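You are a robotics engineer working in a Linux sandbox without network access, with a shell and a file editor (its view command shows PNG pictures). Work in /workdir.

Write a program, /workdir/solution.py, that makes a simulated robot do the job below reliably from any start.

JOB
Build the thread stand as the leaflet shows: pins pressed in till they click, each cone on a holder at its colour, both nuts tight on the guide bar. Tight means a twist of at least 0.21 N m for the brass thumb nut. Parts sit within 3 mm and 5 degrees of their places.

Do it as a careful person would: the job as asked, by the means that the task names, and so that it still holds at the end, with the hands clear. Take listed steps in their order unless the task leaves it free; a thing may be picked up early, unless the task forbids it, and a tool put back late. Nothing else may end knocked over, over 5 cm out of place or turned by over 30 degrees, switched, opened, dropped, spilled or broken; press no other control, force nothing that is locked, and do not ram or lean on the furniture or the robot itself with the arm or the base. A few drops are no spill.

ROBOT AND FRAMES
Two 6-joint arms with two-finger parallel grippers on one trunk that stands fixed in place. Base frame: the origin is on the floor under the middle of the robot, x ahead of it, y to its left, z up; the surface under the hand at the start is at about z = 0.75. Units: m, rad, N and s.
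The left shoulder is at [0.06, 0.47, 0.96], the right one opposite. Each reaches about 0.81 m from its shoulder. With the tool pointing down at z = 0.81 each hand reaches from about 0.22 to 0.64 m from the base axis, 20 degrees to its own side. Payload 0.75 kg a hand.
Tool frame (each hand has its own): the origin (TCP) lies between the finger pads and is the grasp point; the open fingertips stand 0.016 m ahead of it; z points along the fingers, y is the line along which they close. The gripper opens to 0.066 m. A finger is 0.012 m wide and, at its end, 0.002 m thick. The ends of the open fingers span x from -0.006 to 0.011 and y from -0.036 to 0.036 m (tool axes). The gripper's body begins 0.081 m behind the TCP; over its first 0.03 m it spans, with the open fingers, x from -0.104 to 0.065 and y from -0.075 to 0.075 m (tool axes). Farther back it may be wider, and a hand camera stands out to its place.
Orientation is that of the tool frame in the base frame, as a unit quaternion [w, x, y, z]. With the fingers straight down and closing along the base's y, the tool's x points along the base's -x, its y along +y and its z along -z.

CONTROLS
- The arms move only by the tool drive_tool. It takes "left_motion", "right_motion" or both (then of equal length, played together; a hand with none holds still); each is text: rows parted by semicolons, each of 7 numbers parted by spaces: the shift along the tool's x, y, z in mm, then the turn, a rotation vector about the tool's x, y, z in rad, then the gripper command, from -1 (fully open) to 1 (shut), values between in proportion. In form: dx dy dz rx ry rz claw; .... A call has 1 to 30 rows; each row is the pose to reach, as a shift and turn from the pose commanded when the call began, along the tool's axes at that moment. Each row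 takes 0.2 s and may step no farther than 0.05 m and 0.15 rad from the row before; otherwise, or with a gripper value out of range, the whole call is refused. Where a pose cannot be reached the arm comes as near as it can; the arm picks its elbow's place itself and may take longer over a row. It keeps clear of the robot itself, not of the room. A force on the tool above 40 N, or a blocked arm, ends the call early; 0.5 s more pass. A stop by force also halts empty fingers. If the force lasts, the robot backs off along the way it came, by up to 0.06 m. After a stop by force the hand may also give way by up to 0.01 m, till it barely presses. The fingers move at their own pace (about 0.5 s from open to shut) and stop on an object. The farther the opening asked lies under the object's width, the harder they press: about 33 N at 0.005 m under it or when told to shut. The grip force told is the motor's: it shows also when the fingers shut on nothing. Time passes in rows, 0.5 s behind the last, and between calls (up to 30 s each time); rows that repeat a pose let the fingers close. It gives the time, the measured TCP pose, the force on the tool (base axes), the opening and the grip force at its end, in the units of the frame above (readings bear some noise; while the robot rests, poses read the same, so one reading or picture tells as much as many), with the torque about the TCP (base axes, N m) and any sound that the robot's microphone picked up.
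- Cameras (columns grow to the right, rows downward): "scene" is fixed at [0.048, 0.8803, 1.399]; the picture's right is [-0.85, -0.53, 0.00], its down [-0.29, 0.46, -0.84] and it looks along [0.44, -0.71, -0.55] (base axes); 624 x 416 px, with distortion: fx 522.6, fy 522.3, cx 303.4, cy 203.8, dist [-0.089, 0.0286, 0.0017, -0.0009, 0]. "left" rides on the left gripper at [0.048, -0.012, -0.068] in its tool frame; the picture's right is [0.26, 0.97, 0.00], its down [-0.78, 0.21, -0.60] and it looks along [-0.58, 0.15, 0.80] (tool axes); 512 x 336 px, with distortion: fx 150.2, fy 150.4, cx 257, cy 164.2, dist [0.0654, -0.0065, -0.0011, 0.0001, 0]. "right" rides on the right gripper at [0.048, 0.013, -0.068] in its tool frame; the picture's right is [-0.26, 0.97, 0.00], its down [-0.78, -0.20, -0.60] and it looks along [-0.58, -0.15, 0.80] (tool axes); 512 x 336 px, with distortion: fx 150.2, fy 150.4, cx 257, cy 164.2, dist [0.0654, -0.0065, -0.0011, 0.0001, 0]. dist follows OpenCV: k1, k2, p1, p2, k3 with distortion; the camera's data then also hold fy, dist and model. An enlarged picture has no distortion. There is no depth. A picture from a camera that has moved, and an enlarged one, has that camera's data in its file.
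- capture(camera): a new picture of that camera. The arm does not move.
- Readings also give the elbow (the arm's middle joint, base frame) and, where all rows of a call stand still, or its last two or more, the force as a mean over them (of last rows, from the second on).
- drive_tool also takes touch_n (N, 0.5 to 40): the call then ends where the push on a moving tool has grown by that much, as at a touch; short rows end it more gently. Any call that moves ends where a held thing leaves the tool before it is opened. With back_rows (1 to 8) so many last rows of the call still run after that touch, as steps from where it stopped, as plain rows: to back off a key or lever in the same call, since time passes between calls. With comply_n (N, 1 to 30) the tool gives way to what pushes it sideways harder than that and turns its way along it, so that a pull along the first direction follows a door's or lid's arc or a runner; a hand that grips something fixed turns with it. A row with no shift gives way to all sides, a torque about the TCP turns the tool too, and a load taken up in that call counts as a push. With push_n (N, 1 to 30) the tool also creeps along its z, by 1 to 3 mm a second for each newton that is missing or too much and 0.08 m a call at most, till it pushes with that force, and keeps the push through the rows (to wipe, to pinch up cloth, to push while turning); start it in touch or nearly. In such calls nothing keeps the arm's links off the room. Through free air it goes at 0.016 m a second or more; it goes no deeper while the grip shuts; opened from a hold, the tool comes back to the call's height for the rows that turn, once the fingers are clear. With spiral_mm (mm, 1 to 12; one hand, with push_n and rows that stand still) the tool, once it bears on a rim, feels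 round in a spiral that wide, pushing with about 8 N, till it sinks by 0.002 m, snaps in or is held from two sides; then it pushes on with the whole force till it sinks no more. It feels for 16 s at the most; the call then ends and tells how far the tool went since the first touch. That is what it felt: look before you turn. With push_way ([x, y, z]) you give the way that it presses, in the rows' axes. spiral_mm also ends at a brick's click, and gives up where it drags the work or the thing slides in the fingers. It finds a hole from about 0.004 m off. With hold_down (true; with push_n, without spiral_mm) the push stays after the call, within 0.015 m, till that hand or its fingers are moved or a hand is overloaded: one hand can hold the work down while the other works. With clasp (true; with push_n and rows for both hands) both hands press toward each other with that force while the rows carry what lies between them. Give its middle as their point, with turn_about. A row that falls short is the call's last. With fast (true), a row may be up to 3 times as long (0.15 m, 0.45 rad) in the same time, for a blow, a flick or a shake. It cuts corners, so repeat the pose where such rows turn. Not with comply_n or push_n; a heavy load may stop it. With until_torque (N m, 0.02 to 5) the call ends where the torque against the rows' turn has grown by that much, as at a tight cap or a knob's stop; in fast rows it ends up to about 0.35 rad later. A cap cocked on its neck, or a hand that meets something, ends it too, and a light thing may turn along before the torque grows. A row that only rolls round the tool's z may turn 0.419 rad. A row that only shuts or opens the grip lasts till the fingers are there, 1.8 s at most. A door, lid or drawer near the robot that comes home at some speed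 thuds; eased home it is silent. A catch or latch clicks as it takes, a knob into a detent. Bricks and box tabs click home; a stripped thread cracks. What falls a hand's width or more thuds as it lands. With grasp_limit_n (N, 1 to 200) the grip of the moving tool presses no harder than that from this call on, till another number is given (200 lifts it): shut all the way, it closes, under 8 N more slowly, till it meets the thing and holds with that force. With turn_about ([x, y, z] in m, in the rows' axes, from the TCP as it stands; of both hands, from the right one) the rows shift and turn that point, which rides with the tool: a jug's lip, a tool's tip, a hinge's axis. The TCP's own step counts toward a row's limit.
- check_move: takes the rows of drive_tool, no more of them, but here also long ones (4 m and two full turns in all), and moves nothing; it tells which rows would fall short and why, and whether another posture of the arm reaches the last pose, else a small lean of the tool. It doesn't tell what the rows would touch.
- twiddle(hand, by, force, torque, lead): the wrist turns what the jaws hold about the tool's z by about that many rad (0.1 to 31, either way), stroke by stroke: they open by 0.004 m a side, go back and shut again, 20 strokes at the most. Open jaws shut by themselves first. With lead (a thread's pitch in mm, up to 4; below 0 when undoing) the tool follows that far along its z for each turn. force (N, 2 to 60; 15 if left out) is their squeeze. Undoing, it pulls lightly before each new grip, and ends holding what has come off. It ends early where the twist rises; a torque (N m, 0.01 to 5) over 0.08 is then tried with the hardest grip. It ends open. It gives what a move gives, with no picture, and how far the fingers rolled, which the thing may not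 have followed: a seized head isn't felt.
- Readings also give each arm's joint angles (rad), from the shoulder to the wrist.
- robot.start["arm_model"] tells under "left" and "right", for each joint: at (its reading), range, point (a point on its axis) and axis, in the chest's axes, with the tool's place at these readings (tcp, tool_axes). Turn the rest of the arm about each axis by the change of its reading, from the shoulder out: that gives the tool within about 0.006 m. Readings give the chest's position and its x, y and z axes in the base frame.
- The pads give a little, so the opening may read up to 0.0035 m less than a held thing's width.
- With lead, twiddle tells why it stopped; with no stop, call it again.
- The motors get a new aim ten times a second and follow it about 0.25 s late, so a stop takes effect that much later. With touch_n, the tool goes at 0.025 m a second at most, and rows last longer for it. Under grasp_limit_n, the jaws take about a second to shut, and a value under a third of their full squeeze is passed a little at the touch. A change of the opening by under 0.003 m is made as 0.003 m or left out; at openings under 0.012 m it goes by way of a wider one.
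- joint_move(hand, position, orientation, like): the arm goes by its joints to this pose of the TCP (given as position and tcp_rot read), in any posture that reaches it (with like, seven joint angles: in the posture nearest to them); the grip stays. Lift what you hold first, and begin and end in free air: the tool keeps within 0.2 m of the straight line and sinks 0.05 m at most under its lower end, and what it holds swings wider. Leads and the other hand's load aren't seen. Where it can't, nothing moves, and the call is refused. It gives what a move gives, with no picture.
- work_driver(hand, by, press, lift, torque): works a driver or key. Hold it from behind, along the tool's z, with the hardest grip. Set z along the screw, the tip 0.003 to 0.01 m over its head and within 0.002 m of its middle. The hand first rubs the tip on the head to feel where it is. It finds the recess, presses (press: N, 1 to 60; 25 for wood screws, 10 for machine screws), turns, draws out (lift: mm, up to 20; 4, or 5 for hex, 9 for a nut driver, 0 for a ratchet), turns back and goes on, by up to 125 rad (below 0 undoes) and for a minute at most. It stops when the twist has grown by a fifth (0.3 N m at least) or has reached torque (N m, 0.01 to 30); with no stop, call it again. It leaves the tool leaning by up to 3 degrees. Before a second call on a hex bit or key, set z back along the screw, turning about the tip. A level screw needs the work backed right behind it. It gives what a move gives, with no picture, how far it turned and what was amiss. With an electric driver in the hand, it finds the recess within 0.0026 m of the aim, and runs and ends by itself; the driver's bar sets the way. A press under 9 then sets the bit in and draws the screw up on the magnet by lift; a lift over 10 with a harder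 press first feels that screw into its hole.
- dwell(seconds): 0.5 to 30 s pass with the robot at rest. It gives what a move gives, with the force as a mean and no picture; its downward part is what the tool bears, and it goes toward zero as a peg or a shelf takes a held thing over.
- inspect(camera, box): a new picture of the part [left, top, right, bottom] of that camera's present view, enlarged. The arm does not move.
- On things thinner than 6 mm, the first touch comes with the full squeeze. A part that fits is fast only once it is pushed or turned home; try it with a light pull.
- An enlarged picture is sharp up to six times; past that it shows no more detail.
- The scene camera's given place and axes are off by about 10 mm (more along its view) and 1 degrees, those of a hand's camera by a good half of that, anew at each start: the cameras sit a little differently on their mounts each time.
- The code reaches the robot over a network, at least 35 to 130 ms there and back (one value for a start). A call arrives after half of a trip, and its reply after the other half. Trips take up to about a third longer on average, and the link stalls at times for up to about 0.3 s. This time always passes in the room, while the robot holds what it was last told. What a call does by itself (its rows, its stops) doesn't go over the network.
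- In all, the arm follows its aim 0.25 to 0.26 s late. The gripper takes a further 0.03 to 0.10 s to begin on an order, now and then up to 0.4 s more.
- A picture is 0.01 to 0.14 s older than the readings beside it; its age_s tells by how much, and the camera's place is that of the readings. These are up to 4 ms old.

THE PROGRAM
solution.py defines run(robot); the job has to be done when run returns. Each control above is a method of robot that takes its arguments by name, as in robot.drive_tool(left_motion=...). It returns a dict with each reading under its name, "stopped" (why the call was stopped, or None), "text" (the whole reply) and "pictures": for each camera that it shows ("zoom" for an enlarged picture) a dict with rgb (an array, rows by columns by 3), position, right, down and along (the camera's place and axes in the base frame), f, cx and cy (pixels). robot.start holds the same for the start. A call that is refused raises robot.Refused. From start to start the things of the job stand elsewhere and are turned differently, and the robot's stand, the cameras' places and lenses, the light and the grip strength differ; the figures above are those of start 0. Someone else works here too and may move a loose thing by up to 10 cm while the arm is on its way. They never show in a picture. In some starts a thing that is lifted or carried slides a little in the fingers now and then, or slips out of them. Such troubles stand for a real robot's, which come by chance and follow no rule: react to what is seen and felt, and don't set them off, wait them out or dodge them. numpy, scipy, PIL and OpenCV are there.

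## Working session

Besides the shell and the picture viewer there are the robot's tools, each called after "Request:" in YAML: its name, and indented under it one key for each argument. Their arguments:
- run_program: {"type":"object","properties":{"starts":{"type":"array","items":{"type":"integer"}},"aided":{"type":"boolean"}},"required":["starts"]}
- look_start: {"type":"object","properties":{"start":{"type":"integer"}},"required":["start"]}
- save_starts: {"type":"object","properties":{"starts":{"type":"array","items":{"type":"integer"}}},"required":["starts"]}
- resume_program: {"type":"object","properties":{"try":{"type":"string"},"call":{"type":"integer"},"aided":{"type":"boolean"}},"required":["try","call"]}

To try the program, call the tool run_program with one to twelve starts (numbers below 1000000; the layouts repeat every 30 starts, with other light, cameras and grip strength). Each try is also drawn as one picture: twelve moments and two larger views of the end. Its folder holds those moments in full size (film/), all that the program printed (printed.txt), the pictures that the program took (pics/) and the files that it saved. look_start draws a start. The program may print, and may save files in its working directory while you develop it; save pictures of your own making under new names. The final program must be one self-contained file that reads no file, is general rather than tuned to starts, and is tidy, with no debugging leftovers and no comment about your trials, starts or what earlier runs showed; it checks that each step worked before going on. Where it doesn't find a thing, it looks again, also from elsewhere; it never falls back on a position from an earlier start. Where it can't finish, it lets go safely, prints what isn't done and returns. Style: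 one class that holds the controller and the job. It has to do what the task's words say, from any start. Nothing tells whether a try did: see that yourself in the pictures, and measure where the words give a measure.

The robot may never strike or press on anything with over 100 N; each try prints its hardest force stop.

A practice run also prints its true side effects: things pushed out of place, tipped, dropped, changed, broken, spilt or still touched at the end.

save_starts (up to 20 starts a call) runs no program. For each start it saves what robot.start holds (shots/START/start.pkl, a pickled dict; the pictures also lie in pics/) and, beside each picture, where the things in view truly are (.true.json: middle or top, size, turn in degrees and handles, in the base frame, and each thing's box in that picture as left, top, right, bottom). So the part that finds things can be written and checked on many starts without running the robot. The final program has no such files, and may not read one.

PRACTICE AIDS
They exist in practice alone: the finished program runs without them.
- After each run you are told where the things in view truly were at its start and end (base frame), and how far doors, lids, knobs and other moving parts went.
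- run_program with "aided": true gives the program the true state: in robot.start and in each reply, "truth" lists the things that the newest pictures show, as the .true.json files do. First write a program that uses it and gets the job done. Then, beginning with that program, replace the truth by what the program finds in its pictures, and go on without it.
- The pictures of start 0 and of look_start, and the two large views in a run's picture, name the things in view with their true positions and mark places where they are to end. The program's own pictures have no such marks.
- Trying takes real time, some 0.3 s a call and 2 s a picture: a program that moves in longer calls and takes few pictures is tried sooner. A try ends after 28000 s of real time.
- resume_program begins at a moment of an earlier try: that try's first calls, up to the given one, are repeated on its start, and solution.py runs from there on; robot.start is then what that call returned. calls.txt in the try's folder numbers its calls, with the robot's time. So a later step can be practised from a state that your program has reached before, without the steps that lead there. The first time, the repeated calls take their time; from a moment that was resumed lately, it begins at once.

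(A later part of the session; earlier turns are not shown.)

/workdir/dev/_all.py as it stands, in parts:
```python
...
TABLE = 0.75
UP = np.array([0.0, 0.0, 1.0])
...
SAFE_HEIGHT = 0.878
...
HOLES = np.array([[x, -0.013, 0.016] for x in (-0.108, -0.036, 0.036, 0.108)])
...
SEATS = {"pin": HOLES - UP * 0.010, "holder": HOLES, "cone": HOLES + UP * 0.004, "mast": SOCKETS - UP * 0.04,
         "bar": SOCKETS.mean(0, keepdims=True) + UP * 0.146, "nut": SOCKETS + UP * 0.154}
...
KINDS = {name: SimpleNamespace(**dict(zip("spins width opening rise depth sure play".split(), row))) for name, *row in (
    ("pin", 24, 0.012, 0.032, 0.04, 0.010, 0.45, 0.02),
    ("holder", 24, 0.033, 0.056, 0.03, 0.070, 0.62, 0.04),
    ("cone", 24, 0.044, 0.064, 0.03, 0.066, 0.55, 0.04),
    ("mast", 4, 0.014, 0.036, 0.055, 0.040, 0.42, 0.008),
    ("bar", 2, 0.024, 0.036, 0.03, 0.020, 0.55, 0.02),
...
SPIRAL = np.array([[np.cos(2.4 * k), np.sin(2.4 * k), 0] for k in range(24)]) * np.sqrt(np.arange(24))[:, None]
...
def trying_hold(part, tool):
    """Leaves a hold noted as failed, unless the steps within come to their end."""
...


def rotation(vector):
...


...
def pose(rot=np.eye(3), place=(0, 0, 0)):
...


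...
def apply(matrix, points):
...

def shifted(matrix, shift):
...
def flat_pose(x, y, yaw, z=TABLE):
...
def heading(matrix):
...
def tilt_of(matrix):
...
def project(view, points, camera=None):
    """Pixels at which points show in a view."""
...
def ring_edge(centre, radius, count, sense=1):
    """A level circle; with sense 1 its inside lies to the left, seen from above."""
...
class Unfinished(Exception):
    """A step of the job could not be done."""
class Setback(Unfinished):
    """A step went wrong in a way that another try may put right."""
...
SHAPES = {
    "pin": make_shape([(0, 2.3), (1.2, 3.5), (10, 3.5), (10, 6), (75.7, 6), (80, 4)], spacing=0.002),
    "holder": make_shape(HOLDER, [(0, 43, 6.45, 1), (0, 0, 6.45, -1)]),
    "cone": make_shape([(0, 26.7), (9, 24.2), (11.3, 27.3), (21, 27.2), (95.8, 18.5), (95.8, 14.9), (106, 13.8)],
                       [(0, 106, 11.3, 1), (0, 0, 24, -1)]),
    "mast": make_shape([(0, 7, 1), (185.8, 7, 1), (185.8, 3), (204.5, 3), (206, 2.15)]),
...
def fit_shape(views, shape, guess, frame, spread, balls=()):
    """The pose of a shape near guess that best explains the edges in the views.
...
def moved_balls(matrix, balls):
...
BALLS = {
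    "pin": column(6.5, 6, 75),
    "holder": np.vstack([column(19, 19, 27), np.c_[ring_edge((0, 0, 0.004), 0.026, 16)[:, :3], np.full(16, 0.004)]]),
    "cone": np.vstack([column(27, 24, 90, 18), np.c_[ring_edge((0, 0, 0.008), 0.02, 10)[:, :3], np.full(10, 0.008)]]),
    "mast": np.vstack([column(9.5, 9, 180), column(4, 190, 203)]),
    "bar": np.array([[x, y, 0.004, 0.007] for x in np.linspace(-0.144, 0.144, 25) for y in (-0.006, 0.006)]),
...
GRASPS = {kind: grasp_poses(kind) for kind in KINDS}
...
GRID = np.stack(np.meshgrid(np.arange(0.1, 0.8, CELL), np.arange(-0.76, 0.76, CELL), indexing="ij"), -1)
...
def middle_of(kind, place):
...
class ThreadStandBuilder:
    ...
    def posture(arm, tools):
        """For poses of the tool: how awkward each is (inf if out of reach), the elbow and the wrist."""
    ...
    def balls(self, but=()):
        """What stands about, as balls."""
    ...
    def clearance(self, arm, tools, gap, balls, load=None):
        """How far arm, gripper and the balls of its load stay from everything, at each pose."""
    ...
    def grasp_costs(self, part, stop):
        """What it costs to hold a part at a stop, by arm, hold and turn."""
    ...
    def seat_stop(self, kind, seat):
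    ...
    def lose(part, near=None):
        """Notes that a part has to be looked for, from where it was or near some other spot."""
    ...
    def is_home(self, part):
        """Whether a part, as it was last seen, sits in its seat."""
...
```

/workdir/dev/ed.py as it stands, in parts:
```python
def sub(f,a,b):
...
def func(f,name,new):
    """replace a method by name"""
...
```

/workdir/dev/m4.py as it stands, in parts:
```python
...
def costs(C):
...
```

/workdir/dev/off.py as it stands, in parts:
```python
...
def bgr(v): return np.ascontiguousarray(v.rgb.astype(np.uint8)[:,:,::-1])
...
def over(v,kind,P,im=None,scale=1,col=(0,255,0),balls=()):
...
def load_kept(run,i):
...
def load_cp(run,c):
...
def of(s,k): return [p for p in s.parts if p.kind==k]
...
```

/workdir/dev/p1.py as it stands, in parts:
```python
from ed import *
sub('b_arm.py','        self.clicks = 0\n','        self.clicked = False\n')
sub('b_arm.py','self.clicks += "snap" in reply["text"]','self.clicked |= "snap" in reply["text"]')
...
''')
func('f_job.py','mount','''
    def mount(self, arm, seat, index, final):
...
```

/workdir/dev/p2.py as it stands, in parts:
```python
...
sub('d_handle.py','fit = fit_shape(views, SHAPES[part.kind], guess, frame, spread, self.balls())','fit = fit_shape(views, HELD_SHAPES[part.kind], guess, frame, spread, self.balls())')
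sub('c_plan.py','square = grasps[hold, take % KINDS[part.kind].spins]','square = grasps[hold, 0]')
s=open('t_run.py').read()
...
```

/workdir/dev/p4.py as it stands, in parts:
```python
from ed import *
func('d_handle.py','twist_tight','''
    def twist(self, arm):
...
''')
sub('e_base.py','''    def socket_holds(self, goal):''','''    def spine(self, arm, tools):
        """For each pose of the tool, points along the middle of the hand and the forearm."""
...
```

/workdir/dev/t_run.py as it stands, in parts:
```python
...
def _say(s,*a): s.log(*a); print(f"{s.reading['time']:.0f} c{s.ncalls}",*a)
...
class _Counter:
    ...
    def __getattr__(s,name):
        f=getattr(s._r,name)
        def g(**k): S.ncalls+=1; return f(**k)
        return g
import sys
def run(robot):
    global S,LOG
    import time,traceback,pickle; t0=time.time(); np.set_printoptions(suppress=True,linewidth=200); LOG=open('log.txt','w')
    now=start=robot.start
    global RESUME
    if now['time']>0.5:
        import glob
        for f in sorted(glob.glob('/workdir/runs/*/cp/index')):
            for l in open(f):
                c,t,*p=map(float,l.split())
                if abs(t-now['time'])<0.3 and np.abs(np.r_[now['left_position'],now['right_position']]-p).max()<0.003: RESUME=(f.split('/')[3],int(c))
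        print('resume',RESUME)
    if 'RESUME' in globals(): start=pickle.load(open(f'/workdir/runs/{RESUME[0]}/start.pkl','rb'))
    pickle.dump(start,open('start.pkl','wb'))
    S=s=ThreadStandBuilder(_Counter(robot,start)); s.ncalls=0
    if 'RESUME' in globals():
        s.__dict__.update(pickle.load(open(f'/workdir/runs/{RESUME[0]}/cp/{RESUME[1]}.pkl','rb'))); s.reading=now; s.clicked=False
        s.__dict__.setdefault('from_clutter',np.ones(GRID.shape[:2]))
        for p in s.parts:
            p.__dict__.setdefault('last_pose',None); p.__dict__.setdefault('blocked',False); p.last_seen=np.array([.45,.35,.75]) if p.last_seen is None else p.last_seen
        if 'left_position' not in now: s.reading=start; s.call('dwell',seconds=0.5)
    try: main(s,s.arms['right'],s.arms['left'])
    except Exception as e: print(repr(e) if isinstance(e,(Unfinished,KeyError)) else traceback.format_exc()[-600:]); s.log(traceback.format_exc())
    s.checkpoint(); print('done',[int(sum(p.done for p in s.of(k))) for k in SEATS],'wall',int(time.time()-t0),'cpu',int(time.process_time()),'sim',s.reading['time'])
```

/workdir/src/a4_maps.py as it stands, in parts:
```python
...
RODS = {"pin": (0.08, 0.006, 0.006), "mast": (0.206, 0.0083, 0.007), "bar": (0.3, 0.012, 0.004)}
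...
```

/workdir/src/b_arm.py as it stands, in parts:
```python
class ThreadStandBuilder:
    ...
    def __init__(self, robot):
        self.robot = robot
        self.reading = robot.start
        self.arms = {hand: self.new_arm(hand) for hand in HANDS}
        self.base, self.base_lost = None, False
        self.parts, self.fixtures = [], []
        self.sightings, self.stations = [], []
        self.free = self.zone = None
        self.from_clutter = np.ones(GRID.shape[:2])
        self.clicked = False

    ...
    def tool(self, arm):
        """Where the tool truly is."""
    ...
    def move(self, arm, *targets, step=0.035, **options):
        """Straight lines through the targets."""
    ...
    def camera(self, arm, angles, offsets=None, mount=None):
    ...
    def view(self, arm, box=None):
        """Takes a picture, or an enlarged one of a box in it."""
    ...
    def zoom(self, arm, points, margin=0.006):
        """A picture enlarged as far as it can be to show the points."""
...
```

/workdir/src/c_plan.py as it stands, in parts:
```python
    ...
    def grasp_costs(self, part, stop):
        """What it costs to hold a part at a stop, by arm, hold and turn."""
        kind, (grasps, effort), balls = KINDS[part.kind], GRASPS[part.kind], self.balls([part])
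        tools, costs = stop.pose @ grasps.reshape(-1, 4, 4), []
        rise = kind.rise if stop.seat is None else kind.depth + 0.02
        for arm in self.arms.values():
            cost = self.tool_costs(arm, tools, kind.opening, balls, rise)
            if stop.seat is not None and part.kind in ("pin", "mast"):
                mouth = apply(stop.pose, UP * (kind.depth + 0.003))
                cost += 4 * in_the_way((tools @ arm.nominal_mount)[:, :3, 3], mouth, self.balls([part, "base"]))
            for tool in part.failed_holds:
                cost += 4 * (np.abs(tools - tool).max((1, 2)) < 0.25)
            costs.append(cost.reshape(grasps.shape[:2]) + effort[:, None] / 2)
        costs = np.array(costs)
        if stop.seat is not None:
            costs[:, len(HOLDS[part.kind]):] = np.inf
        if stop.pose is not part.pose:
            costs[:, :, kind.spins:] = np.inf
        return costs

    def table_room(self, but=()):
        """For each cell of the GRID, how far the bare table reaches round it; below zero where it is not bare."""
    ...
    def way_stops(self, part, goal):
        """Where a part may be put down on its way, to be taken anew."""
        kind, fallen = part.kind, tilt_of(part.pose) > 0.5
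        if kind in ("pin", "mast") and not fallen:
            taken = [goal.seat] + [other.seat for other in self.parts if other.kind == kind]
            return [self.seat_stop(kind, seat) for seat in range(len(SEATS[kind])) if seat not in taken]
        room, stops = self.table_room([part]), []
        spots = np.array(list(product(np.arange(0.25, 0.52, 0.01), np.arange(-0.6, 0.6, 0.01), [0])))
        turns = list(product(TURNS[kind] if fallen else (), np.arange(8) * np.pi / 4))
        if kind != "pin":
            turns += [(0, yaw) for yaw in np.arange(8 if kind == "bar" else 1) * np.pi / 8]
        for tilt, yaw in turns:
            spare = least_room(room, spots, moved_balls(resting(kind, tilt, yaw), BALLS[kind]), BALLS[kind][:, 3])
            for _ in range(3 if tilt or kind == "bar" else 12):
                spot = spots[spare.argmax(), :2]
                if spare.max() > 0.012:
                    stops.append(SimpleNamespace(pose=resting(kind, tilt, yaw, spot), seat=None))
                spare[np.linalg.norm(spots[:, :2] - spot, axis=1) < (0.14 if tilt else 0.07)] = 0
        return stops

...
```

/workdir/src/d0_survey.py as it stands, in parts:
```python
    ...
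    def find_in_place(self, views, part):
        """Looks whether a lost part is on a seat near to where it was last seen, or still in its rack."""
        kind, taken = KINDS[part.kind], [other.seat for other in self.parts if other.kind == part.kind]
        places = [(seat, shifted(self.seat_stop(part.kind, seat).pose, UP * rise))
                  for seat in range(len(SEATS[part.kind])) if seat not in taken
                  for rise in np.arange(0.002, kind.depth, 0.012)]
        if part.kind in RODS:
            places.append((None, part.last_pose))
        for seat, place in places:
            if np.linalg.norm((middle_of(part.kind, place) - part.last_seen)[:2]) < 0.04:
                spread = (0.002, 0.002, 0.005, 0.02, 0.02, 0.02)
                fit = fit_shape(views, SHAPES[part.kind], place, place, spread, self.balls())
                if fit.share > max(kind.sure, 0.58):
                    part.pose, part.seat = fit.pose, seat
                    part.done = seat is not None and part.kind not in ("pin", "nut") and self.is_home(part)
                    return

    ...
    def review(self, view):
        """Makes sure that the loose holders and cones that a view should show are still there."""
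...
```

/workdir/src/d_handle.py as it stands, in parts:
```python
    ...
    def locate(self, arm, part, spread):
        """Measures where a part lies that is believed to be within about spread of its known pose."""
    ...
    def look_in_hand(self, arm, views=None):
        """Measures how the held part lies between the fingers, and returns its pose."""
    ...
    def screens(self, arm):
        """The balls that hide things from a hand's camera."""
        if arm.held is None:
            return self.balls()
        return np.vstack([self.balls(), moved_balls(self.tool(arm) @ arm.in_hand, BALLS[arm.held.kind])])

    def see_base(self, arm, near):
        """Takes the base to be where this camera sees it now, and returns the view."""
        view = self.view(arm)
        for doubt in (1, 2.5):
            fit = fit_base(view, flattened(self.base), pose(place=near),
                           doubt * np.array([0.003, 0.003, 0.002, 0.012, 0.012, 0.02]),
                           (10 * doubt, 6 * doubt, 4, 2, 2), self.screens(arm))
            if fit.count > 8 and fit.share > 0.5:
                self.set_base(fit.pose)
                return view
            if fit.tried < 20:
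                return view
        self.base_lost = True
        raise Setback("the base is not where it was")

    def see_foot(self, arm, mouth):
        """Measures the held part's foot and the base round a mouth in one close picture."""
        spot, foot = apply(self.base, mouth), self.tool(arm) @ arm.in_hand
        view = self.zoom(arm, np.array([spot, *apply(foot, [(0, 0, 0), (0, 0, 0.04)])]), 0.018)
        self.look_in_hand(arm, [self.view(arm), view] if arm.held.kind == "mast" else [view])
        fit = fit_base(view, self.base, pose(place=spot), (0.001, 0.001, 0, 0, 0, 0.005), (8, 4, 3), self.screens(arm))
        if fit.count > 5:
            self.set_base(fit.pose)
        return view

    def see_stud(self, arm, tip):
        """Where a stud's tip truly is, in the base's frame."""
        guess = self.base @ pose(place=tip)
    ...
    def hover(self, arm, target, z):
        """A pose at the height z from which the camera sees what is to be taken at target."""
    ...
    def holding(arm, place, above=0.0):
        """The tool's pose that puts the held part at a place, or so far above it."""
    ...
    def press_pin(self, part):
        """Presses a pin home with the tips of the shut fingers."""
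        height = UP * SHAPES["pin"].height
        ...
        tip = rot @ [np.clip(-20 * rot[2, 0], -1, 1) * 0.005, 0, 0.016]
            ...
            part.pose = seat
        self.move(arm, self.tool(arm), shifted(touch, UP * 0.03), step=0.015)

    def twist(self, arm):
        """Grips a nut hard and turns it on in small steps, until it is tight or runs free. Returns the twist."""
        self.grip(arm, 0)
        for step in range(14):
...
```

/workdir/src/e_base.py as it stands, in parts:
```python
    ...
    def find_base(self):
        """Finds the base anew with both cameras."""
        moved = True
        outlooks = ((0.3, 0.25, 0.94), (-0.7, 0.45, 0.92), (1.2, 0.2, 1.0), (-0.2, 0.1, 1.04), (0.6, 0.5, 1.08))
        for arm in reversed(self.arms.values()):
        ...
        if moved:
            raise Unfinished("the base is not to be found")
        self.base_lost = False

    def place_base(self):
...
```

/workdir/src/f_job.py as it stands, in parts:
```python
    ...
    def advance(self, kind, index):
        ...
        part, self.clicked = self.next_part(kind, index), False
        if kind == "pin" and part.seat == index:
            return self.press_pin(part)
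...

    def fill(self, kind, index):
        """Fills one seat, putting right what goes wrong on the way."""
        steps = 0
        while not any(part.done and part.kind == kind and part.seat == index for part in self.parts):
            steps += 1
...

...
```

```bash
cd /workdir; grep -n ' part \|BASE\|FIND\|STATION' runs/068_start306/log.txt | cut -c1-130 | head -40; cat runs/068_start306/cp/index | cut -d' ' -f1 | tr '\n' ' '
```

```text
39:79 c35   FIND cone red  ['[443.2 314.6 757.4] ax [0.0 0.0] yaw 0']
40:79 c35   FIND cone yellow  ['[282.5 314.3 758.5] ax [0.0 0.0] yaw 0']
41:79 c35   FIND cone green  ['[524.2 314.2 756.5] ax [0.0 0.0] yaw 0']
42:79 c35   FIND cone blue  ['[357.7 353.9 757.6] ax [0.0 0.0] yaw 0']
43:79 c35   FIND holder grey  ['[542.6 223.2 757.5] ax [0.0 0.0] yaw 0', '[362.5 224.4 756.4] ax [0.0 0.0] yaw 0', '[443.0 224.2 7
44:79 c35  part pin grey [403.1 -224.8 760.0] ax [0.0 0.0] yaw -96
45:79 c35  part pin grey [398.4 -269.6 760.0] ax [0.0 0.0] yaw -96
46:79 c35  part pin grey [393.7 -314.3 760.0] ax [0.0 0.0] yaw -96
47:79 c35  part pin grey [389.0 -359.1 760.0] ax [0.0 0.0] yaw -96
48:79 c35  part mast grey [382.6 -419.7 758.0] ax [0.0 0.0] yaw -96
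49:79 c35  part mast grey [375.9 -483.4 758.0] ax [0.0 0.0] yaw -96
50:79 c35  part bar grey [284.0 -344.0 768.0] ax [0.0 0.0] yaw -96
51:79 c35  part nut yellow [341.4 -304.8 758.0] ax [0.0 0.0] yaw -96
52:79 c35  part nut yellow [335.1 -364.5 758.0] ax [0.0 0.0] yaw -96
53:79 c35  part cone red [443.2 314.6 757.4] ax [0.0 0.0] yaw 0
54:79 c35  part cone yellow [282.5 314.3 758.5] ax [0.0 0.0] yaw 0
55:79 c35  part cone green [524.2 314.2 756.5] ax [0.0 0.0] yaw 0
56:79 c35  part cone blue [357.7 353.9 757.6] ax [0.0 0.0] yaw 0
57:79 c35  part holder grey [542.6 223.2 757.5] ax [0.0 0.0] yaw 0
58:79 c35  part holder grey [362.5 224.4 756.4] ax [0.0 0.0] yaw 0
59:79 c35  part holder grey [443.0 224.2 755.9] ax [0.0 0.0] yaw 0
60:79 c35  part holder grey [282.3 224.7 756.9] ax [0.0 0.0] yaw 0
62:79 c35 STATION [320.0 -30.0 750.0] ax [0.0 0.0] yaw -95 ['[-95 20 0]', '[85 -0 0]']
96:155 c65 STATION [330.8 -19.3 750.0] ax [0.0 0.0] yaw -96 False
97:155 c65 BASE [330.8 -19.3 750.0] ax [0.0 0.0] yaw -96
434:512 c341   FIND cone blue 120 ['[343.1 350.7 757.5] ax [0.0 0.0] yaw 0']
35 65 94 125 140 172 183 215 226 250 274 297 320 341 367 391 420 445 455 464 473 482 491 500 509 518 527 536 545 554 563 563 
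```

```bash
cd /workdir/dev; cat > t1.py <<'E'
from off import *
s=load_cp('../runs/068_start306',445)
print(s.base[:3,3],np.degrees(heading(s.base)))
for p in of(s,'mast'):
    c=s.grasp_costs(p,SimpleNamespace(pose=p.pose,seat=None)); print('take',np.round(c.min(2)[:,:4],1))
for i in (0,1):
    st=s.seat_stop('mast',i); c=s.grasp_costs(p,st); print(i,st.pose[:3,3],'\n',np.round(c[:,:4],1))
    for arm in s.arms.values():
        T=st.pose@GRASPS['mast'][0][:4].reshape(-1,4,4)
        A=T.copy(); A[:,2,3]+=0.06
        print(arm.hand,np.round(s.posture(arm,T)[0],1),np.round(s.posture(arm,A)[0],1),np.round(1000*s.clearance(arm,T,0.036,s.balls([p]))),np.round(np.linalg.norm(s.posture(arm,A)[2]-arm.points[1],axis=1),3),sep='\n')
print([(p.kind,np.round(p.pose[:3,3],3)) for p in of(s,'cone')])
E
python3 t1.py
```

```text
[ 0.33099946 -0.01876848  0.7501673 ] -95.99015465808807
take [[inf inf inf inf]
 [0.4 0.4 0.5 0.7]]
take [[inf inf inf inf]
 [0.3 0.3 0.4 0.6]]
0 [0.391856   0.11059482 0.76602976] 
 [[[0.1 0.1 0.5 0.7]
  [0.1 0.1 0.5 0.6]
  [0.2 0.2 1.  1.3]
  [0.4 0.4 1.6 2.1]]

 [[inf inf inf inf]
  [inf inf inf inf]
  [inf inf inf inf]
  [inf inf inf inf]]]
left
[0.1 0.1 0.5 0.5 0.1 0.  0.4 0.5 0.2 0.1 0.5 0.7 0.3 0.2 0.8 1.2]
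[0.1 0.1 0.5 0.7 0.1 0.  0.4 0.5 0.1 0.1 0.9 1.2 0.2 0.2 1.4 1.9]
[31. 45. 33. 39. 32. 43. 32. 41. 29. 42. 30. 36. 25. 34. 20. 32.]
[0.497 0.493 0.561 0.565 0.52  0.518 0.541 0.542 0.478 0.471 0.574 0.58  0.46  0.45  0.584 0.591]
right
[inf inf inf inf inf inf inf inf inf inf inf inf inf inf 1.2 inf]
[inf inf inf inf inf inf inf inf inf inf inf inf inf inf inf inf]
[31. 45. 33. 39. 32. 43. 32. 41. 29. 42. 30. 36. 25. 34. 20. 32.]
[0.743 0.679 0.652 0.719 0.715 0.693 0.684 0.706 0.763 0.667 0.626 0.728 0.779 0.656 0.602 0.734]
1 [ 0.36367946 -0.15793091  0.76616218] 
 [[[inf inf inf inf]
  [inf inf inf inf]
  [inf inf inf inf]
  [inf inf inf inf]]

 [[0.5 0.1 0.1 0.5]
  [0.6 0.2 0.1 0.5]
  [0.6 0.2 0.2 0.5]
  [0.7 0.5 0.4 0.7]]]
left
[inf inf inf inf inf inf inf inf inf inf inf inf inf inf inf inf]
[inf inf inf inf inf inf inf inf inf inf inf inf inf inf inf inf]
[30. 43. 29. 38. 30. 41. 29. 39. 28. 40. 27. 34. 19. 33. 23. 30.]
[0.683 0.7   0.768 0.752 0.713 0.718 0.741 0.736 0.658 0.685 0.787 0.764 0.636 0.671 0.801 0.773]
right
[0.5 0.1 0.1 0.5 0.5 0.1 0.  0.4 0.6 0.2 0.1 0.5 0.6 0.3 0.3 0.5]
[0.5 0.1 0.1 0.5 0.5 0.1 0.  0.4 0.5 0.2 0.1 0.5 0.6 0.3 0.2 0.5]
[30. 43. 29. 38. 30. 41. 29. 39. 28. 40. 27. 34. 19. 33. 23. 30.]
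[0.517 0.451 0.443 0.509 0.494 0.472 0.469 0.491 0.532 0.433 0.42  0.521 0.543 0.416 0.398 0.53 ]
[('cone', array([0.329, 0.089, 0.769])), ('cone', array([0.322, 0.017, 0.769])), ('cone', array([ 0.315, -0.055,  0.769])), ('cone', array([ 0.308, -0.126,  0.77 ]))]
```

```bash
cd /workdir/dev; cat > t2.py <<'E'
from off import *
run='../runs/068_start314'
d=load_kept(run,39); v=d['views'][0]; base=d['base'][-1].pose
kind,guess,frame,spread,balls,f=load_kept(run,40)['fit']
im=cv2.resize(bgr(v),None,fx=2,fy=2,interpolation=cv2.INTER_CUBIC)
for six,g,col in ((spread,guess,(0,0,255)),((0.001,0.001,0.002,0.15,0.15,0),shifted(guess,UP*0.002),(0,255,0))):
    f=fit_shape([v],SHAPES['pin'],g,frame,six,balls); print(f.share,np.degrees(f.pose[:2,2]),f.pose[:3,3],middle_of('pin',f.pose)); over(v,'pin',f.pose,im=im,scale=2,col=col)
cv2.imwrite('/workdir/v.png',im[:420,250:800])
E
python3 t2.py; grep -o '"name": "[^"]*pin[^}]*' ../runs/068_start314/*.json 2>/dev/null | head -3; ls ../runs/068_start314
```

```text
0.6625042997006919 [ 0.31363887 -1.79507528] [0.32729986 0.01940537 0.7620193 ] [0.32751882 0.01815218 0.80199907]
0.705655349054396 [8.14991999 2.90780556] [0.32663584 0.01933036 0.7642485 ] [0.33232556 0.02136039 0.80378969]
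calls.txt
cp
film
film.png
k
log.txt
pics
printed.txt
solution.py
start.pkl
```

View /workdir/v.png

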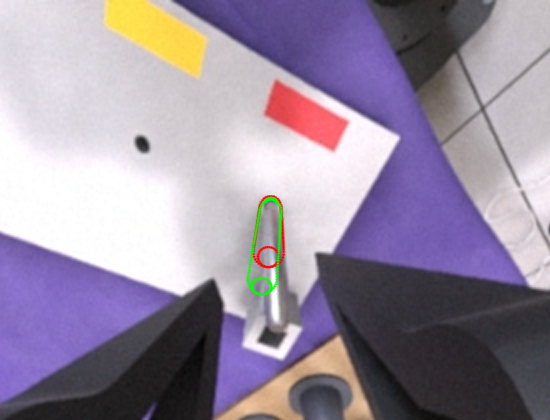

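```bash
cd /workdir/dev; cp -r ../src ../old/src_1900; cat > e1.py <<'E'
from ed import *
sub('d_handle.py','''        """The balls that hide things from a hand's camera."""
        if arm.held is None:
            return self.balls()
        return np.vstack([self.balls(), moved_balls(self.tool(arm) @ arm.in_hand, BALLS[arm.held.kind])])
''','''        """The balls that hide the base from a hand's camera."""
        balls = [self.balls()]
        balls += [[(*apply(part.pose, UP * 0.017), 0.006)] for part in self.parts
                  if part.kind == "pin" and part.seat is not None]
        if arm.held is not None:
            foot = (0, 0, 0, SHAPES[arm.held.kind].half_y[0])
            balls.append(moved_balls(self.tool(arm) @ arm.in_hand, np.vstack([BALLS[arm.held.kind], foot])))
        return np.vstack(balls)
''') if False else None
sub('d_handle.py','''        return np.vstack([self.balls(), moved_balls(self.tool(arm) @ arm.in_hand, BALLS[arm.held.kind])])
''','''        held = np.vstack([BALLS[arm.held.kind], (0, 0, 0, SHAPES[arm.held.kind].half_y[0])])
        return np.vstack([self.balls(), moved_balls(self.tool(arm) @ arm.in_hand, held)])
''')
sub('d_handle.py','''            if fit.count > 8 and fit.share > 0.5:''','''            if fit.count > 8 and fit.share > (0.25 if self.base_confirmed else 0.5):''')
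sub('b_arm.py','self.base, self.base_lost = None, False','self.base, self.base_lost, self.base_confirmed = None, False, False')
sub('e_base.py','''        moved = True
        outlooks''','''        moved, before = True, self.base
        outlooks''')
sub('e_base.py','''            raise Unfinished("the base is not to be found")
        self.base_lost = False
''','''            raise Unfinished("the base is not to be found")
        self.base_lost, self.base_confirmed = False, np.abs(apply(self.base, HOLES) - apply(before, HOLES)).max() < 0.004
''')
sub('f_job.py','''        steps = 0
''','''        steps, self.base_confirmed = 0, False
''')
sub('d_handle.py','''        view = self.zoom(arm, np.array([spot, *apply(foot, [(0, 0, 0), (0, 0, 0.04)])]), 0.018)
        self.look_in_hand(arm, [self.view(arm), view] if arm.held.kind == "mast" else [view])
''','''        view = self.zoom(arm, np.array([spot, *apply(foot, [(0, 0, 0), (0, 0, 0.04)])]), 0.018)
        if arm.held.kind == "pin":
            # The pin's top shows between the fingers, and tells how far it has slid in them.
            upper = self.zoom(arm, apply(foot, [(0, 0, 0.078), (0, 0, 0.086)]), 0.007)
            upper.fingers = np.zeros(upper.rgb.shape[:2], np.uint8)
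        else:
            upper = self.view(arm)
        self.look_in_hand(arm, [upper, view])
''')
sub('d_handle.py','''        self.move(arm, self.tool(arm), shifted(touch, UP * 0.03), step=0.015)
''','''        self.move(arm, self.tool(arm), shifted(touch, UP * 0.03), step=0.015)
        if not part.done:
            self.lose(part)
            raise Setback("a pin does not click home")
''')
sub('f_job.py','''        if kind == "pin" and part.seat == index:''','''        if kind == "pin" and part.seat == index and tilt_of(part.pose) < 0.1:''')
sub('c_plan.py','''        if kind in ("pin", "mast") and not fallen:
            taken = [goal.seat] + [other.seat for other in self.parts if other.kind == kind]
            return [self.seat_stop(kind, seat) for seat in range(len(SEATS[kind])) if seat not in taken]
        room, stops = self.table_room([part]), []
''','''        room, stops = self.table_room([part]), []
        if kind in ("pin", "mast") and not fallen:
            taken = [goal.seat] + [other.seat for other in self.parts if other.kind == kind]
            stops = [self.seat_stop(kind, seat) for seat in range(len(SEATS[kind])) if seat not in taken]
''')
sub('c_plan.py','''            costs[:, :, kind.spins:] = np.inf
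        return costs''','''            costs[:, :, kind.spins:] = np.inf
            costs += 2.5 * (part.kind == "mast" and stop.seat is None and stop.pose[2, 2] > 0.9)
        return costs''')
E
python3 e1.py; cat ed.py | head -20; grep -n 'def view_of' -A22 ../src/b_arm.py
```

```text
def sub(f,a,b):
    f='/workdir/src/'+f; s=open(f).read(); assert s.count(a)==1,(f,a,s.count(a)); open(f,'w').write(s.replace(a,b))
def func(f,name,new):
    """replace a method by name"""
    import re
    f='/workdir/src/'+f; s=open(f).read(); m=re.search(r'^( *)def '+name+r'\(.*?(?=^\1(?:def |@|# ---)|^\S|\Z)',s,re.S|re.M); assert m,name
    old=m.group(0); tail=old[len(old.rstrip('\n')):]
    open(f,'w').write(s[:m.start()]+new.strip('\n')+tail+s[m.end():])
223:    def view_of(self, arm, picture, angles, gap):
224-        """A picture of a hand's camera with its lens and its true pose."""
225-        return SimpleNamespace(
226-            picture=picture, rgb=picture["rgb"].astype(np.float32), f=picture["f"], fy=picture.get("fy", picture["f"]),
227-            cx=picture["cx"], cy=picture["cy"], dist=np.array(picture.get("dist", np.zeros(5)), float),
228-            angles=angles, pose=self.camera(arm, angles), tool=self.chain(arm, angles + arm.offsets)[0],
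229-            gap=gap, arm=arm, white=arm.white)
230-
231-    def lens(self, arm):
232-        """A hand's camera as it stands now, without taking a picture."""
233-        return self.view_of(arm, self.robot.start["pictures"][arm.hand], self.motor_angles(arm), self.gap(arm))
234-
235-    def view(self, arm, box=None):
236-        """Takes a picture, or an enlarged one of a box in it."""
237-        if box is None:
238-            picture = self.robot.capture(camera=arm.hand)["pictures"][arm.hand]
239-        else:
240-            picture = self.robot.inspect(camera=arm.hand, box=[int(v) for v in box])["pictures"]["zoom"]
241-        angles = self.motor_angles(arm, self.read_camera(picture) @ inverse(arm.nominal_mount))
242-        return self.view_of(arm, picture, angles, self.gap(arm))
243-
244-    def zoom(self, arm, points, margin=0.006):
245-        """A picture enlarged as far as it can be to show the points."""
```

```bash
cd /workdir; cat dev/full.py; cat mk.sh; python3 - <<'E'
s=open('/workdir/dev/t_run.py').read()
s=s.replace("        s.__dict__.setdefault('from_clutter',np.ones(GRID.shape[:2]))\n","")
s=s.replace("        def g(**k): S.ncalls+=1; return f(**k)","""        def g(**k):
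            S.ncalls+=1
            try: return f(**k)
            except s.Refused as e: _say(S,'!! REFUSED',name,str(e)[:200]); raise""")
open('/workdir/dev/t_run.py','w').write(s)
E
./mk.sh dev/full.py "STOP='holder'"; cat runs/068_start314/cp/index | cut -d' ' -f1 | head -5
```

```text
def main(s,R,Lf):
    if not s.parts: s.survey()
    if not any(p.seat is not None for p in s.parts): s.place_base()
    for kind, seats in SEATS.items():
        side = 1 if kind in ("holder", "cone") else -1
        for index in np.argsort(side * apply(s.base, seats)[:, 1]):
            if not any(p.done and p.kind==kind and p.seat==index for p in s.parts): s.fill(kind, index)
        if kind==globals().get('STOP'): break
    for arm in s.arms.values(): s.park(arm)
#!/bin/bash
# usage: mk.sh dev/eN.py ["python settings"]
cd /workdir; (cat $(ls src/*.py | grep -v '/z') dev/t_common.py; echo "$2"; cat $1 dev/t_run.py) > solution.py; python3 dev/lint.py solution.py
ok 2426 lines
35
67
107
118
128
```

```bash
cd /workdir; ./mk.sh dev/full.py "STOP='pin'"; sed -i 's/^    for kind, seats in SEATS.items():$/    for kind, seats in SEATS.items():/' dev/full.py; grep -n "base_confirmed" solution.py | head
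```

```text
ok 2426 lines
829:        self.base, self.base_lost, self.base_confirmed = None, False, False
1667:            if fit.count > 8 and fit.share > (0.25 if self.base_confirmed else 0.5):
2153:        self.base_lost, self.base_confirmed = False, np.abs(apply(self.base, HOLES) - apply(before, HOLES)).max() < 0.004
2268:        steps, self.base_confirmed = 0, False
```

Request:
resume_program:
  try: "068_start314"
  call: 107

```text
start 314: the program ran to its end; ended at 919 s after 432 calls; force stops 0; side effects: none; picture: runs/069_start314/film.png
truly, at the start (base frame, m): thread stand base middle [0.449, -0.09, 0.778], turned -1.0 degrees; cone holder middle [0.34, 0.175, 0.779], turned -90.0 degrees; red thread cone middle [0.53, 0.299, 0.811], turned 1.0 degrees; cone holder middle [0.42, 0.175, 0.779], turned -90.0 degrees; yellow thread cone middle [0.446, 0.361, 0.803], turned -59.0 degrees; cone holder middle [0.5, 0.175, 0.779], turned -90.0 degrees; green thread cone middle [0.614, 0.333, 0.807], turned 8.0 degrees; cone holder middle [0.627, 0.171, 0.778], turned 177.0 degrees; blue thread cone middle [0.42, 0.265, 0.811], turned -90.0 degrees; square mast middle [0.403, -0.472, 0.861], turned -91.0 degrees; square mast middle [0.403, -0.536, 0.861], turned -91.0 degrees; thread guide bar middle [0.298, -0.407, 0.772], turned -91.0 degrees; spool pin middle [0.406, -0.276, 0.8], turned -91.0 degrees; spool pin middle [0.405, -0.321, 0.8], turned -91.0 degrees; spool pin middle [0.405, -0.366, 0.8], turned -91.0 degrees; spool pin middle [0.404, -0.411, 0.8], turned -91.0 degrees
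truly, at the end (base frame, m): thread stand base middle [0.383, -0.077, 0.778], turned -68.0 degrees; cone holder middle [0.34, 0.175, 0.779], turned -90.0 degrees; red thread cone middle [0.53, 0.299, 0.811], turned 1.0 degrees; cone holder middle [0.42, 0.175, 0.779], turned -90.0 degrees; yellow thread cone middle [0.446, 0.361, 0.803], turned -59.0 degrees; cone holder middle [0.5, 0.175, 0.779], turned -90.0 degrees; green thread cone middle [0.614, 0.333, 0.807], turned 8.0 degrees; cone holder middle [0.627, 0.171, 0.778], turned 177.0 degrees; blue thread cone middle [0.42, 0.265, 0.811], turned -90.0 degrees; square mast middle [0.403, -0.472, 0.861], turned -91.0 degrees; square mast middle [0.403, -0.536, 0.861], turned -91.0 degrees; thread guide bar middle [0.298, -0.407, 0.772], turned -91.0 degrees; spool pin middle [0.35, 0.056, 0.772], turned -8.0 degrees; spool pin middle [0.331, 0.019, 0.796], turned -123.0 degrees; spool pin middle [0.358, -0.048, 0.796], turned 40.0 degrees; spool pin middle [0.385, -0.115, 0.796], turned 151.0 degrees
resume ('068_start314', 107)
220 c117 !! Setback a pin does not click home
613 c358 !! Setback a pin is not where it was
640 c373 !! Setback the right arm does not reach [ 0.55  -0.321  0.856]
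646 c378 !! Setback a pin is not where it was
670 c392 !! Setback a pin is not where it was
695 c407 !! Setback a pin is not where it was
720 c422 !! Setback a pin is not where it was
745 c437 !! Setback a pin is not where it was
770 c452 !! Setback a pin is not where it was
796 c467 !! Setback a pin is not where it was
822 c484 !! Setback a pin is not where it was
848 c499 !! Setback a pin is not where it was
892 c523 !! Setback a pin is not where it was
916 c537 !! Setback a pin is not where it was
919 c539 !! Unfinished a pin could not be fitted
Unfinished('a pin could not be fitted')
done [3, 0, 0, 0, 0, 0] wall 686 cpu 89 sim 919.2
```

```bash
cd /workdir; grep -v 'move err\|  press \| grip \|travel' runs/069_start314/log.txt | sed -n 1,40p | cut -c1-150; echo ...;  grep  'LEG\|FIND\|!!\|LOSE\|STUCK\|PRESS' runs/069_start314/log.txt | sed -n 5,50p | cut -c1-150
```

```text
210 c107 ADVANCE pin 0
212 c109       #39 base n 149 sh 0.94 mv [0.2 -0.1 1.2 0.6 0.1 -0.0]
212 c110       #40 pin [327.6 20.2 764.1] ax [0.6 -1.0] yaw 67 sh 0.46 mv [0.4 1.0 1.9]
219 c116   PRESS False err [-1.0 -0.9 -8.7] [-0.7 0.3 0.2] F [-4 -7 0] gap 0.0
220 c117   LOSE pin grey 0 [327.6 20.2 764.1] ax [0.6 -1.0] yaw 67
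220 c117 !! Setback a pin does not click home
242 c129       #41 pin [329.9 20.3 757.7] ax [0.8 0.4] yaw -68 sh 0.40 mv [2.6 1.1 -1.5]
242 c129       #42 pin [328.3 20.8 763.0] ax [1.1 -0.3] yaw 67 sh 0.33 mv [0.6 0.7 -1.0]
242 c129   FIND pin 43 None
269 c139   FIND pin 44 None
293 c148   FIND pin 45 None
319 c158   FIND pin 46 None
344 c168   FIND pin 47 None
371 c178   FIND pin 48 None
397 c188   FIND pin 49 None
419 c198   FIND pin 50 None
443 c208   FIND pin 51 [547.2 -390.4 756.0] ax [13.5 55.7] yaw -104
443 c208 ADVANCE pin 0
443 c209  LEG pin [402.0 -318.0 760.0] ax [0.0 0.0] yaw -90 cost 3.3 right grasp 64 [90 10 0] to 0 [327.2 19.2 757.2] ax [0.1 -0.6] yaw 67
453 c212       #52 pin [400.0 -320.9 759.2] ax [0.1 -0.4] yaw -90 sh 0.87 mv [-2.0 -2.9 -0.8]
454 c214       #53 pin [400.2 -320.6 759.6] ax [0.0 -1.0] yaw -90 sh 0.87 mv [0.2 0.3 0.3]
460 c220       #54 pin [400.6 -322.0 802.2] ax [-0.4 -0.5] yaw 90 sh 0.93 mv [0.9 -0.2 -0.8]
465 c222       #55 base n 77 sh 0.93 mv [-0.3 -0.2 1.1 0.4 0.1 -0.1]
465 c224       #56 pin [325.8 19.7 791.4] ax [-0.0 -0.7] yaw 67 sh 0.89 mv [-0.0 -0.0 -0.1]
465 c224       #57 base n 17 sh 0.63 mv [-0.1 0.4 -0.0 -0.0 -0.0 0.1]
465 c224      foot [-1.0 0.2 24.3]
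466 c227       #58 pin [325.6 18.3 774.4] ax [1.4 1.1] yaw 67 sh 0.85 mv [-0.8 -1.2 -0.0]
466 c227       #59 base n 9 sh 0.82 mv [0.1 -0.2 0.0 0.0 0.0 0.0]
466 c227      foot [-1.3 -1.0 7.3]
469 c228    peck 0.2 err [-0.3 2.1 -0.2] [0.2 -0.3 -0.3] F [1 1 8] gap 0.0108
469 c230       #60 pin [323.8 15.1 766.3] ax [1.4 3.2] yaw 67 sh 0.60 mv [-3.3 -6.5 -0.6]
469 c230       #61 pin [322.9 13.2 767.9] ax [4.2 8.9] yaw 67 sh 0.93 mv [-4.1 -8.4 1.0]
469 c230       #62 base n 6 sh 1.00 mv [0.0 0.6 -0.0 -0.0 -0.0 0.0]
469 c230      foot [-4.1 -6.6 0.8]
472 c231    peck -0.1 err [1.7 1.7 0.1] [0.8 -0.3 -0.2] F [-1 1 9] gap 0.0108
472 c233       #63 pin [329.1 20.9 767.7] ax [1.6 3.0] yaw 67 sh 0.93 mv [-1.9 -4.7 0.5]
472 c233       #64 base n 19 sh 0.70 mv [-0.2 -0.5 -0.0 0.0 0.0 0.1]
472 c233      foot [2.4 1.6 0.7]
475 c234    peck 2.4 err [0.4 -0.5 -2.4] [0.4 0.1 -0.3] F [-2 -2 7] gap 0.0108
475 c236       #65 pin [327.0 19.3 764.8] ax [1.0 1.5] yaw 67 sh 0.92 mv [-0.8 -2.1 0.1]
...
269 c139   FIND pin 44 None
293 c148   FIND pin 45 None
319 c158   FIND pin 46 None
344 c168   FIND pin 47 None
371 c178   FIND pin 48 None
397 c188   FIND pin 49 None
419 c198   FIND pin 50 None
443 c208   FIND pin 51 [547.2 -390.4 756.0] ax [13.5 55.7] yaw -104
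443 c209  LEG pin [402.0 -318.0 760.0] ax [0.0 0.0] yaw -90 cost 3.3 right grasp 64 [90 10 0] to 0 [327.2 19.2 757.2] ax [0.1 -0.6] yaw 67
483 c244   PRESS False err [-0.2 -0.7 0.4] [-0.0 -0.1 -0.3] F [5 6 11] gap 0.0108
483 c246   STUCK IN False [3.9]
498 c260   PRESS True err [-0.9 0.5 1.1] [-0.4 0.6 -0.1] F [-3 -5 18] gap 0.0
500 c262  LEG pin [402.0 -363.0 760.0] ax [0.0 0.0] yaw -90 cost 3.4 right grasp 64 [-75 20 0] to 1 [354.0 -47.5 756.3] ax [0.1 -0.6] yaw 52
529 c286   PRESS True err [0.3 0.2 -0.2] [-0.5 0.3 -0.3] F [-2 -5 13] gap 0.0108
529 c286   STUCK IN True [-0.2]
532 c289  LEG pin [402.0 -408.0 760.0] ax [0.0 0.0] yaw -90 cost 4.6 right grasp 60 [-105 38 0] to 2 [380.1 -115.0 755.6] ax [0.1 -0.6] yaw 142
590 c337   PRESS False err [-0.6 1.1 3.4] [-0.1 -0.7 -0.2] F [3 3 12] gap 0.0108
590 c339   STUCK IN False [4.7]
608 c354   PRESS True err [1.2 1.2 0.6] [-0.3 0.3 -0.1] F [-4 -4 20] gap 0.0
610 c355  LEG pin [547.2 -390.4 756.0] ax [13.5 55.7] yaw -104 cost 10.0 right grasp 57 [76 -34 0] to 3 [406.8 -181.5 755.1] ax [0.2 -0.7] yaw 97
613 c358   LOSE pin grey None [547.2 -390.4 756.0] ax [13.5 55.7] yaw -104
613 c358 !! Setback a pin is not where it was
636 c370  LEG pin [547.9 -390.4 754.6] ax [13.2 55.8] yaw -103 cost 11.0 right grasp 57 [77 -35 0] to 3 [406.8 -181.5 755.1] ax [0.2 -0.7] yaw 97
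640 c373 !! Setback the right arm does not reach [ 0.55  -0.321  0.856]
644 c375  LEG pin [565.7 -311.0 756.9] ax [-12.3 -55.8] yaw -107 cost 37.0 right grasp 38 [77 -16 -0] to None [538.3 -261.7 756.0] ax [-40.5 -40.5] ya
646 c378   LOSE pin grey None [565.7 -311.0 756.9] ax [-12.3 -55.8] yaw -107
646 c378 !! Setback a pin is not where it was
667 c389  LEG pin [564.9 -312.1 756.8] ax [-11.3 -56.0] yaw -108 cost 37.3 right grasp 38 [78 -16 -0] to None [538.3 -261.7 756.0] ax [-40.5 -40.5] ya
670 c392   LOSE pin grey None [564.9 -312.1 756.8] ax [-11.3 -56.0] yaw -108
670 c392 !! Setback a pin is not where it was
692 c404  LEG pin [564.9 -312.5 756.3] ax [-11.5 -56.0] yaw -109 cost 37.3 right grasp 38 [78 -17 -0] to None [538.3 -261.7 756.0] ax [-40.5 -40.5] ya
695 c407   LOSE pin grey None [564.9 -312.5 756.3] ax [-11.5 -56.0] yaw -109
695 c407 !! Setback a pin is not where it was
717 c419  LEG pin [565.2 -311.7 756.1] ax [-11.6 -56.1] yaw -111 cost 37.0 right grasp 38 [78 -18 -0] to None [538.3 -261.7 756.0] ax [-40.5 -40.5] ya
720 c422   LOSE pin grey None [565.2 -311.7 756.1] ax [-11.6 -56.1] yaw -111
720 c422 !! Setback a pin is not where it was
742 c434  LEG pin [565.6 -311.9 754.9] ax [-12.2 -56.0] yaw -114 cost 37.0 right grasp 38 [78 -18 -0] to None [538.3 -261.7 756.0] ax [-40.5 -40.5] ya
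745 c437   LOSE pin grey None [565.6 -311.9 754.9] ax [-12.2 -56.0] yaw -114
745 c437 !! Setback a pin is not where it was
767 c449  LEG pin [565.6 -312.6 755.0] ax [-12.2 -56.0] yaw -123 cost 37.2 right grasp 38 [78 -19 -0] to None [538.3 -261.7 756.0] ax [-40.5 -40.5] ya
770 c452   LOSE pin grey None [565.6 -312.6 755.0] ax [-12.2 -56.0] yaw -123
770 c452 !! Setback a pin is not where it was
792 c464  LEG pin [564.7 -312.6 755.3] ax [-12.1 -56.0] yaw -140 cost 36.8 right grasp 38 [78 -20 -0] to None [538.3 -261.7 756.0] ax [-40.5 -40.5] ya
796 c467   LOSE pin grey None [564.7 -312.6 755.3] ax [-12.1 -56.0] yaw -140
796 c467 !! Setback a pin is not where it was
817 c479  LEG pin [565.9 -312.0 754.0] ax [-12.4 -55.9] yaw 174 cost 36.9 right grasp 38 [77 -20 -0] to None [538.3 -261.7 756.0] ax [-40.5 -40.5] yaw
```

```bash
cd /workdir/dev; cat > t2.py <<'E'
from off import *
import time
run='../runs/069_start314'
d=load_kept(run,41); V=d['views']; kind,guess,frame,spread,balls,f=d['fit']
seat=shifted(guess,-UP*0.002); fits=[]; t=time.time()
for lean in [0*UP]+[a*w for a,n in ((0.17,6),(0.34,10)) for w in ring_edge((0,0,0),1,n)[:,:3]]:
    g=seat@pose(rotation(lean),UP*0.007)
    f=fit_shape(V,SHAPES['pin'],g,g,(0.002,0.002,0.002,0.07,0.07,0),balls); fits.append(f); print(round(f.share,2),np.degrees(f.pose[:2,2]).round(),(f.pose[:3,3]*1000).round(1))
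print(time.time()-t)
f=max(fits,key=lambda f:f.share); ims=[]
for v in V:
    im=over(v,'pin',f.pose,scale=3,balls=balls); c=(project(v,middle_of('pin',f.pose))*3).astype(int)
    im=np.pad(im,((150,150),(150,150),(0,0))); ims.append(im[c[1]:c[1]+300,c[0]:c[0]+300])
cv2.imwrite('/workdir/v.png',np.hstack(ims))
E
python3 t2.py
```

```text
0.37 [-2.  3.] [328.   19.2 763.7]
0.38 [-8.  1.] [328.6  19.3 763.6]
0.3 [-0. -9.] [329.4  22.  763.9]
0.31 [ 8. -6.] [327.3  19.8 764.3]
0.67 [12. 20.] [327.5  16.7 760. ]
0.91 [16. 20.] [327.6  19.2 766.3]
0.44 [-1. 11.] [328.2  19.3 764. ]
0.32 [-16.  -3.] [330.4  20.6 763.2]
0.28 [-11. -15.] [329.4  22.2 762.8]
0.26 [  2. -16.] [328.8  21.9 764.3]
0.25 [ 11. -18.] [327.2  20.  764.5]
0.42 [16.  6.] [326.7  19.2 765. ]
0.9 [17. 20.] [326.9  19.3 766.3]
0.91 [16. 20.] [327.4  19.2 766.3]
0.9 [16. 20.] [327.6  19.2 766.3]
0.45 [-1. 11.] [328.5  18.8 764.2]
0.32 [-20.   7.] [329.8  18.4 766.8]
4.592038154602051
```

View /workdir/v.png

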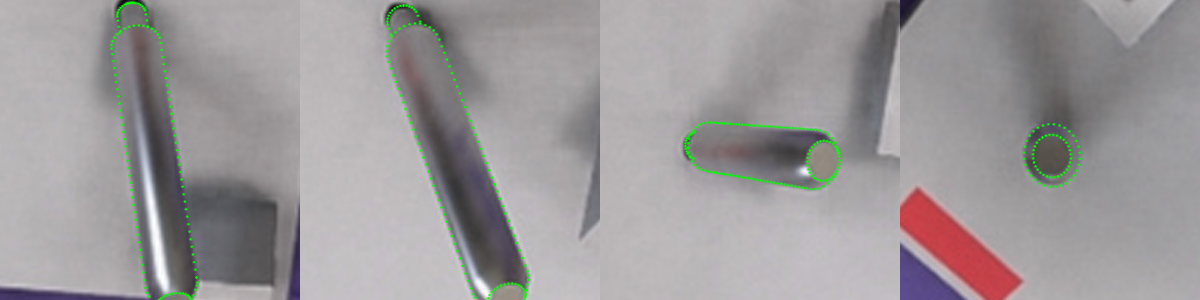

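```bash
cd /workdir/dev; cat > e2.py <<'E'
from ed import *
func('d0_survey.py','find_in_place','''
    def find_in_place(self, views, part):
        """Looks whether a lost part is on a seat near to where it was last seen, or still in its rack."""
        kind, taken = KINDS[part.kind], [other.seat for other in self.parts if other.kind == part.kind]
        ways = [(pose(place=UP * rise), 0.02) for rise in np.arange(0.002, kind.depth, 0.012)]
        if part.kind == "pin":
            ways += [(pose(rotation(lean), UP * 0.009), 0.07) for lean in 0.11 * SPIRAL[2:18]]
        places = [(seat, self.seat_stop(part.kind, seat).pose @ way, tilt)
                  for seat in range(len(SEATS[part.kind])) if seat not in taken for way, tilt in ways]
        if part.kind in RODS:
            places.append((None, part.last_pose, 0.02))
        best = max(kind.sure, 0.58)
        for seat, place, tilt in places:
            if np.linalg.norm((place[:3, 3] - part.last_seen)[:2]) < 0.04 + (seat is None) * SHAPES[part.kind].height:
                spread = (0.002, 0.002, 0.005, tilt, tilt, 0.02)
                fit = fit_shape(views, SHAPES[part.kind], place, place, spread, self.balls())
                if fit.share > best and not self.ruled_out(part.kind, fit.pose):
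                    best, part.pose, part.seat = fit.share + 0.04, fit.pose, seat
        part.done = part.seat is not None and part.kind not in ("pin", "nut") and self.is_home(part)
''')
E
grep -n 'def middle_of' -A4 ../src/a4_maps.py; grep -n 'RODS =' -B2 -A3 ../src/a4_maps.py; grep -n 'self.lose(' ../src/*.py | cut -c1-140
```

```text
107:def middle_of(kind, place):
108-    return apply(place, UP * SHAPES[kind].height / 2)
109-
110-
111-def outline_scores(views, kind, colour, middles, axes):
26-
27-# The long parts: length, half width and half thickness.
28:RODS = {"pin": (0.08, 0.006, 0.006), "mast": (0.206, 0.0083, 0.007), "bar": (0.3, 0.012, 0.004)}
29-
30-
31-def tint(rgb):
../src/d0_survey.py:273:                self.lose(part)
../src/d_handle.py:27:            self.lose(part)
../src/d_handle.py:148:            self.lose(part)
../src/d_handle.py:199:        self.lose(part, middle + 0.04 * way)
../src/d_handle.py:399:            self.lose(part)
../src/f_job.py:8:                self.lose(arm.held, self.tool(arm)[:3, 3])
../src/f_job.py:67:            self.lose(part)
```

```bash
cd /workdir/dev; python3 - <<'E'
s=open('e2.py').read()
s=s.replace("if np.linalg.norm((place[:3, 3] - part.last_seen)[:2]) < 0.04 + (seat is None) * SHAPES[part.kind].height:","if np.linalg.norm((middle_of(part.kind, place) - part.last_seen)[:2]) < 0.04:")
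s=s.replace("if fit.share > best and not self.ruled_out(part.kind, fit.pose):","if fit.share > best:")
s+='''
sub('d0_survey.py',"""failed_holds=[],
                                          blocked=False, last_pose=None, last_seen=np.array([0.45, 0.35, TABLE])))""","""failed_holds=[],
                                          blocked=False, last_pose=None, last_seen=np.array([0.45, 0.35, TABLE]),
                                          sought_in_vain=0))""")
sub('d0_survey.py',"zone = self.zone & (np.linalg.norm(GRID - spot, axis=2) < 0.135)","zone = self.zone & (np.linalg.norm(GRID - spot, axis=2) < 0.135) & (part.sought_in_vain < 3)")
sub('d_handle.py',"""            self.lose(part)
            raise Setback(f"a {part.kind} is not where it was")""","""            self.lose(part)
            part.sought_in_vain = part.sought_in_vain + (np.linalg.norm(GRID - middle[:2], axis=2) < 0.05)
            raise Setback(f"a {part.kind} is not where it was")""")
sub('d_handle.py',"""        self.review(self.view(arm) if part.seat is None else self.see_base(arm, planned[:3, 3]))
        self.locate(arm, part, 0.005)
        if low < SAFE_HEIGHT:
            self.move(arm, self.hover(arm, part.pose @ grasp, low))
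            self.locate(arm, part, 0.002)
""","""        self.review(self.view(arm) if part.seat is None else self.see_base(arm, planned[:3, 3]))
        with trying_hold(part, planned @ grasp):
            self.locate(arm, part, 0.005)
            if low < SAFE_HEIGHT:
                self.move(arm, self.hover(arm, part.pose @ grasp, low))
                self.locate(arm, part, 0.002)
""")
sub('d_handle.py',"""        if part.seat is not None:
            held, seat = start @ arm.in_hand, self.seat_stop(part.kind, part.seat).pose
            start = self.holding(arm, flat_pose(*seat[:2, 3], heading(held), held[2, 3]))
            rise = KINDS[part.kind].depth + 0.014
""","""        if part.seat is not None:
            held, seat = start @ arm.in_hand, self.seat_stop(part.kind, part.seat).pose
            rise = KINDS[part.kind].depth + 0.014
            if tilt_of(held) < 0.15:
                start = self.holding(arm, flat_pose(*seat[:2, 3], heading(held), held[2, 3]))
""")
'''
open('e2.py','w').write(s)
s=open('t_run.py').read()
s=s.replace("p.__dict__.setdefault('blocked',False);","p.__dict__.setdefault('sought_in_vain',0);")
open('t_run.py','w').write(s)
E
python3 e2.py; cd ..; ./mk.sh dev/full.py "STOP='pin'"
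```

```text
ok 2432 lines
```

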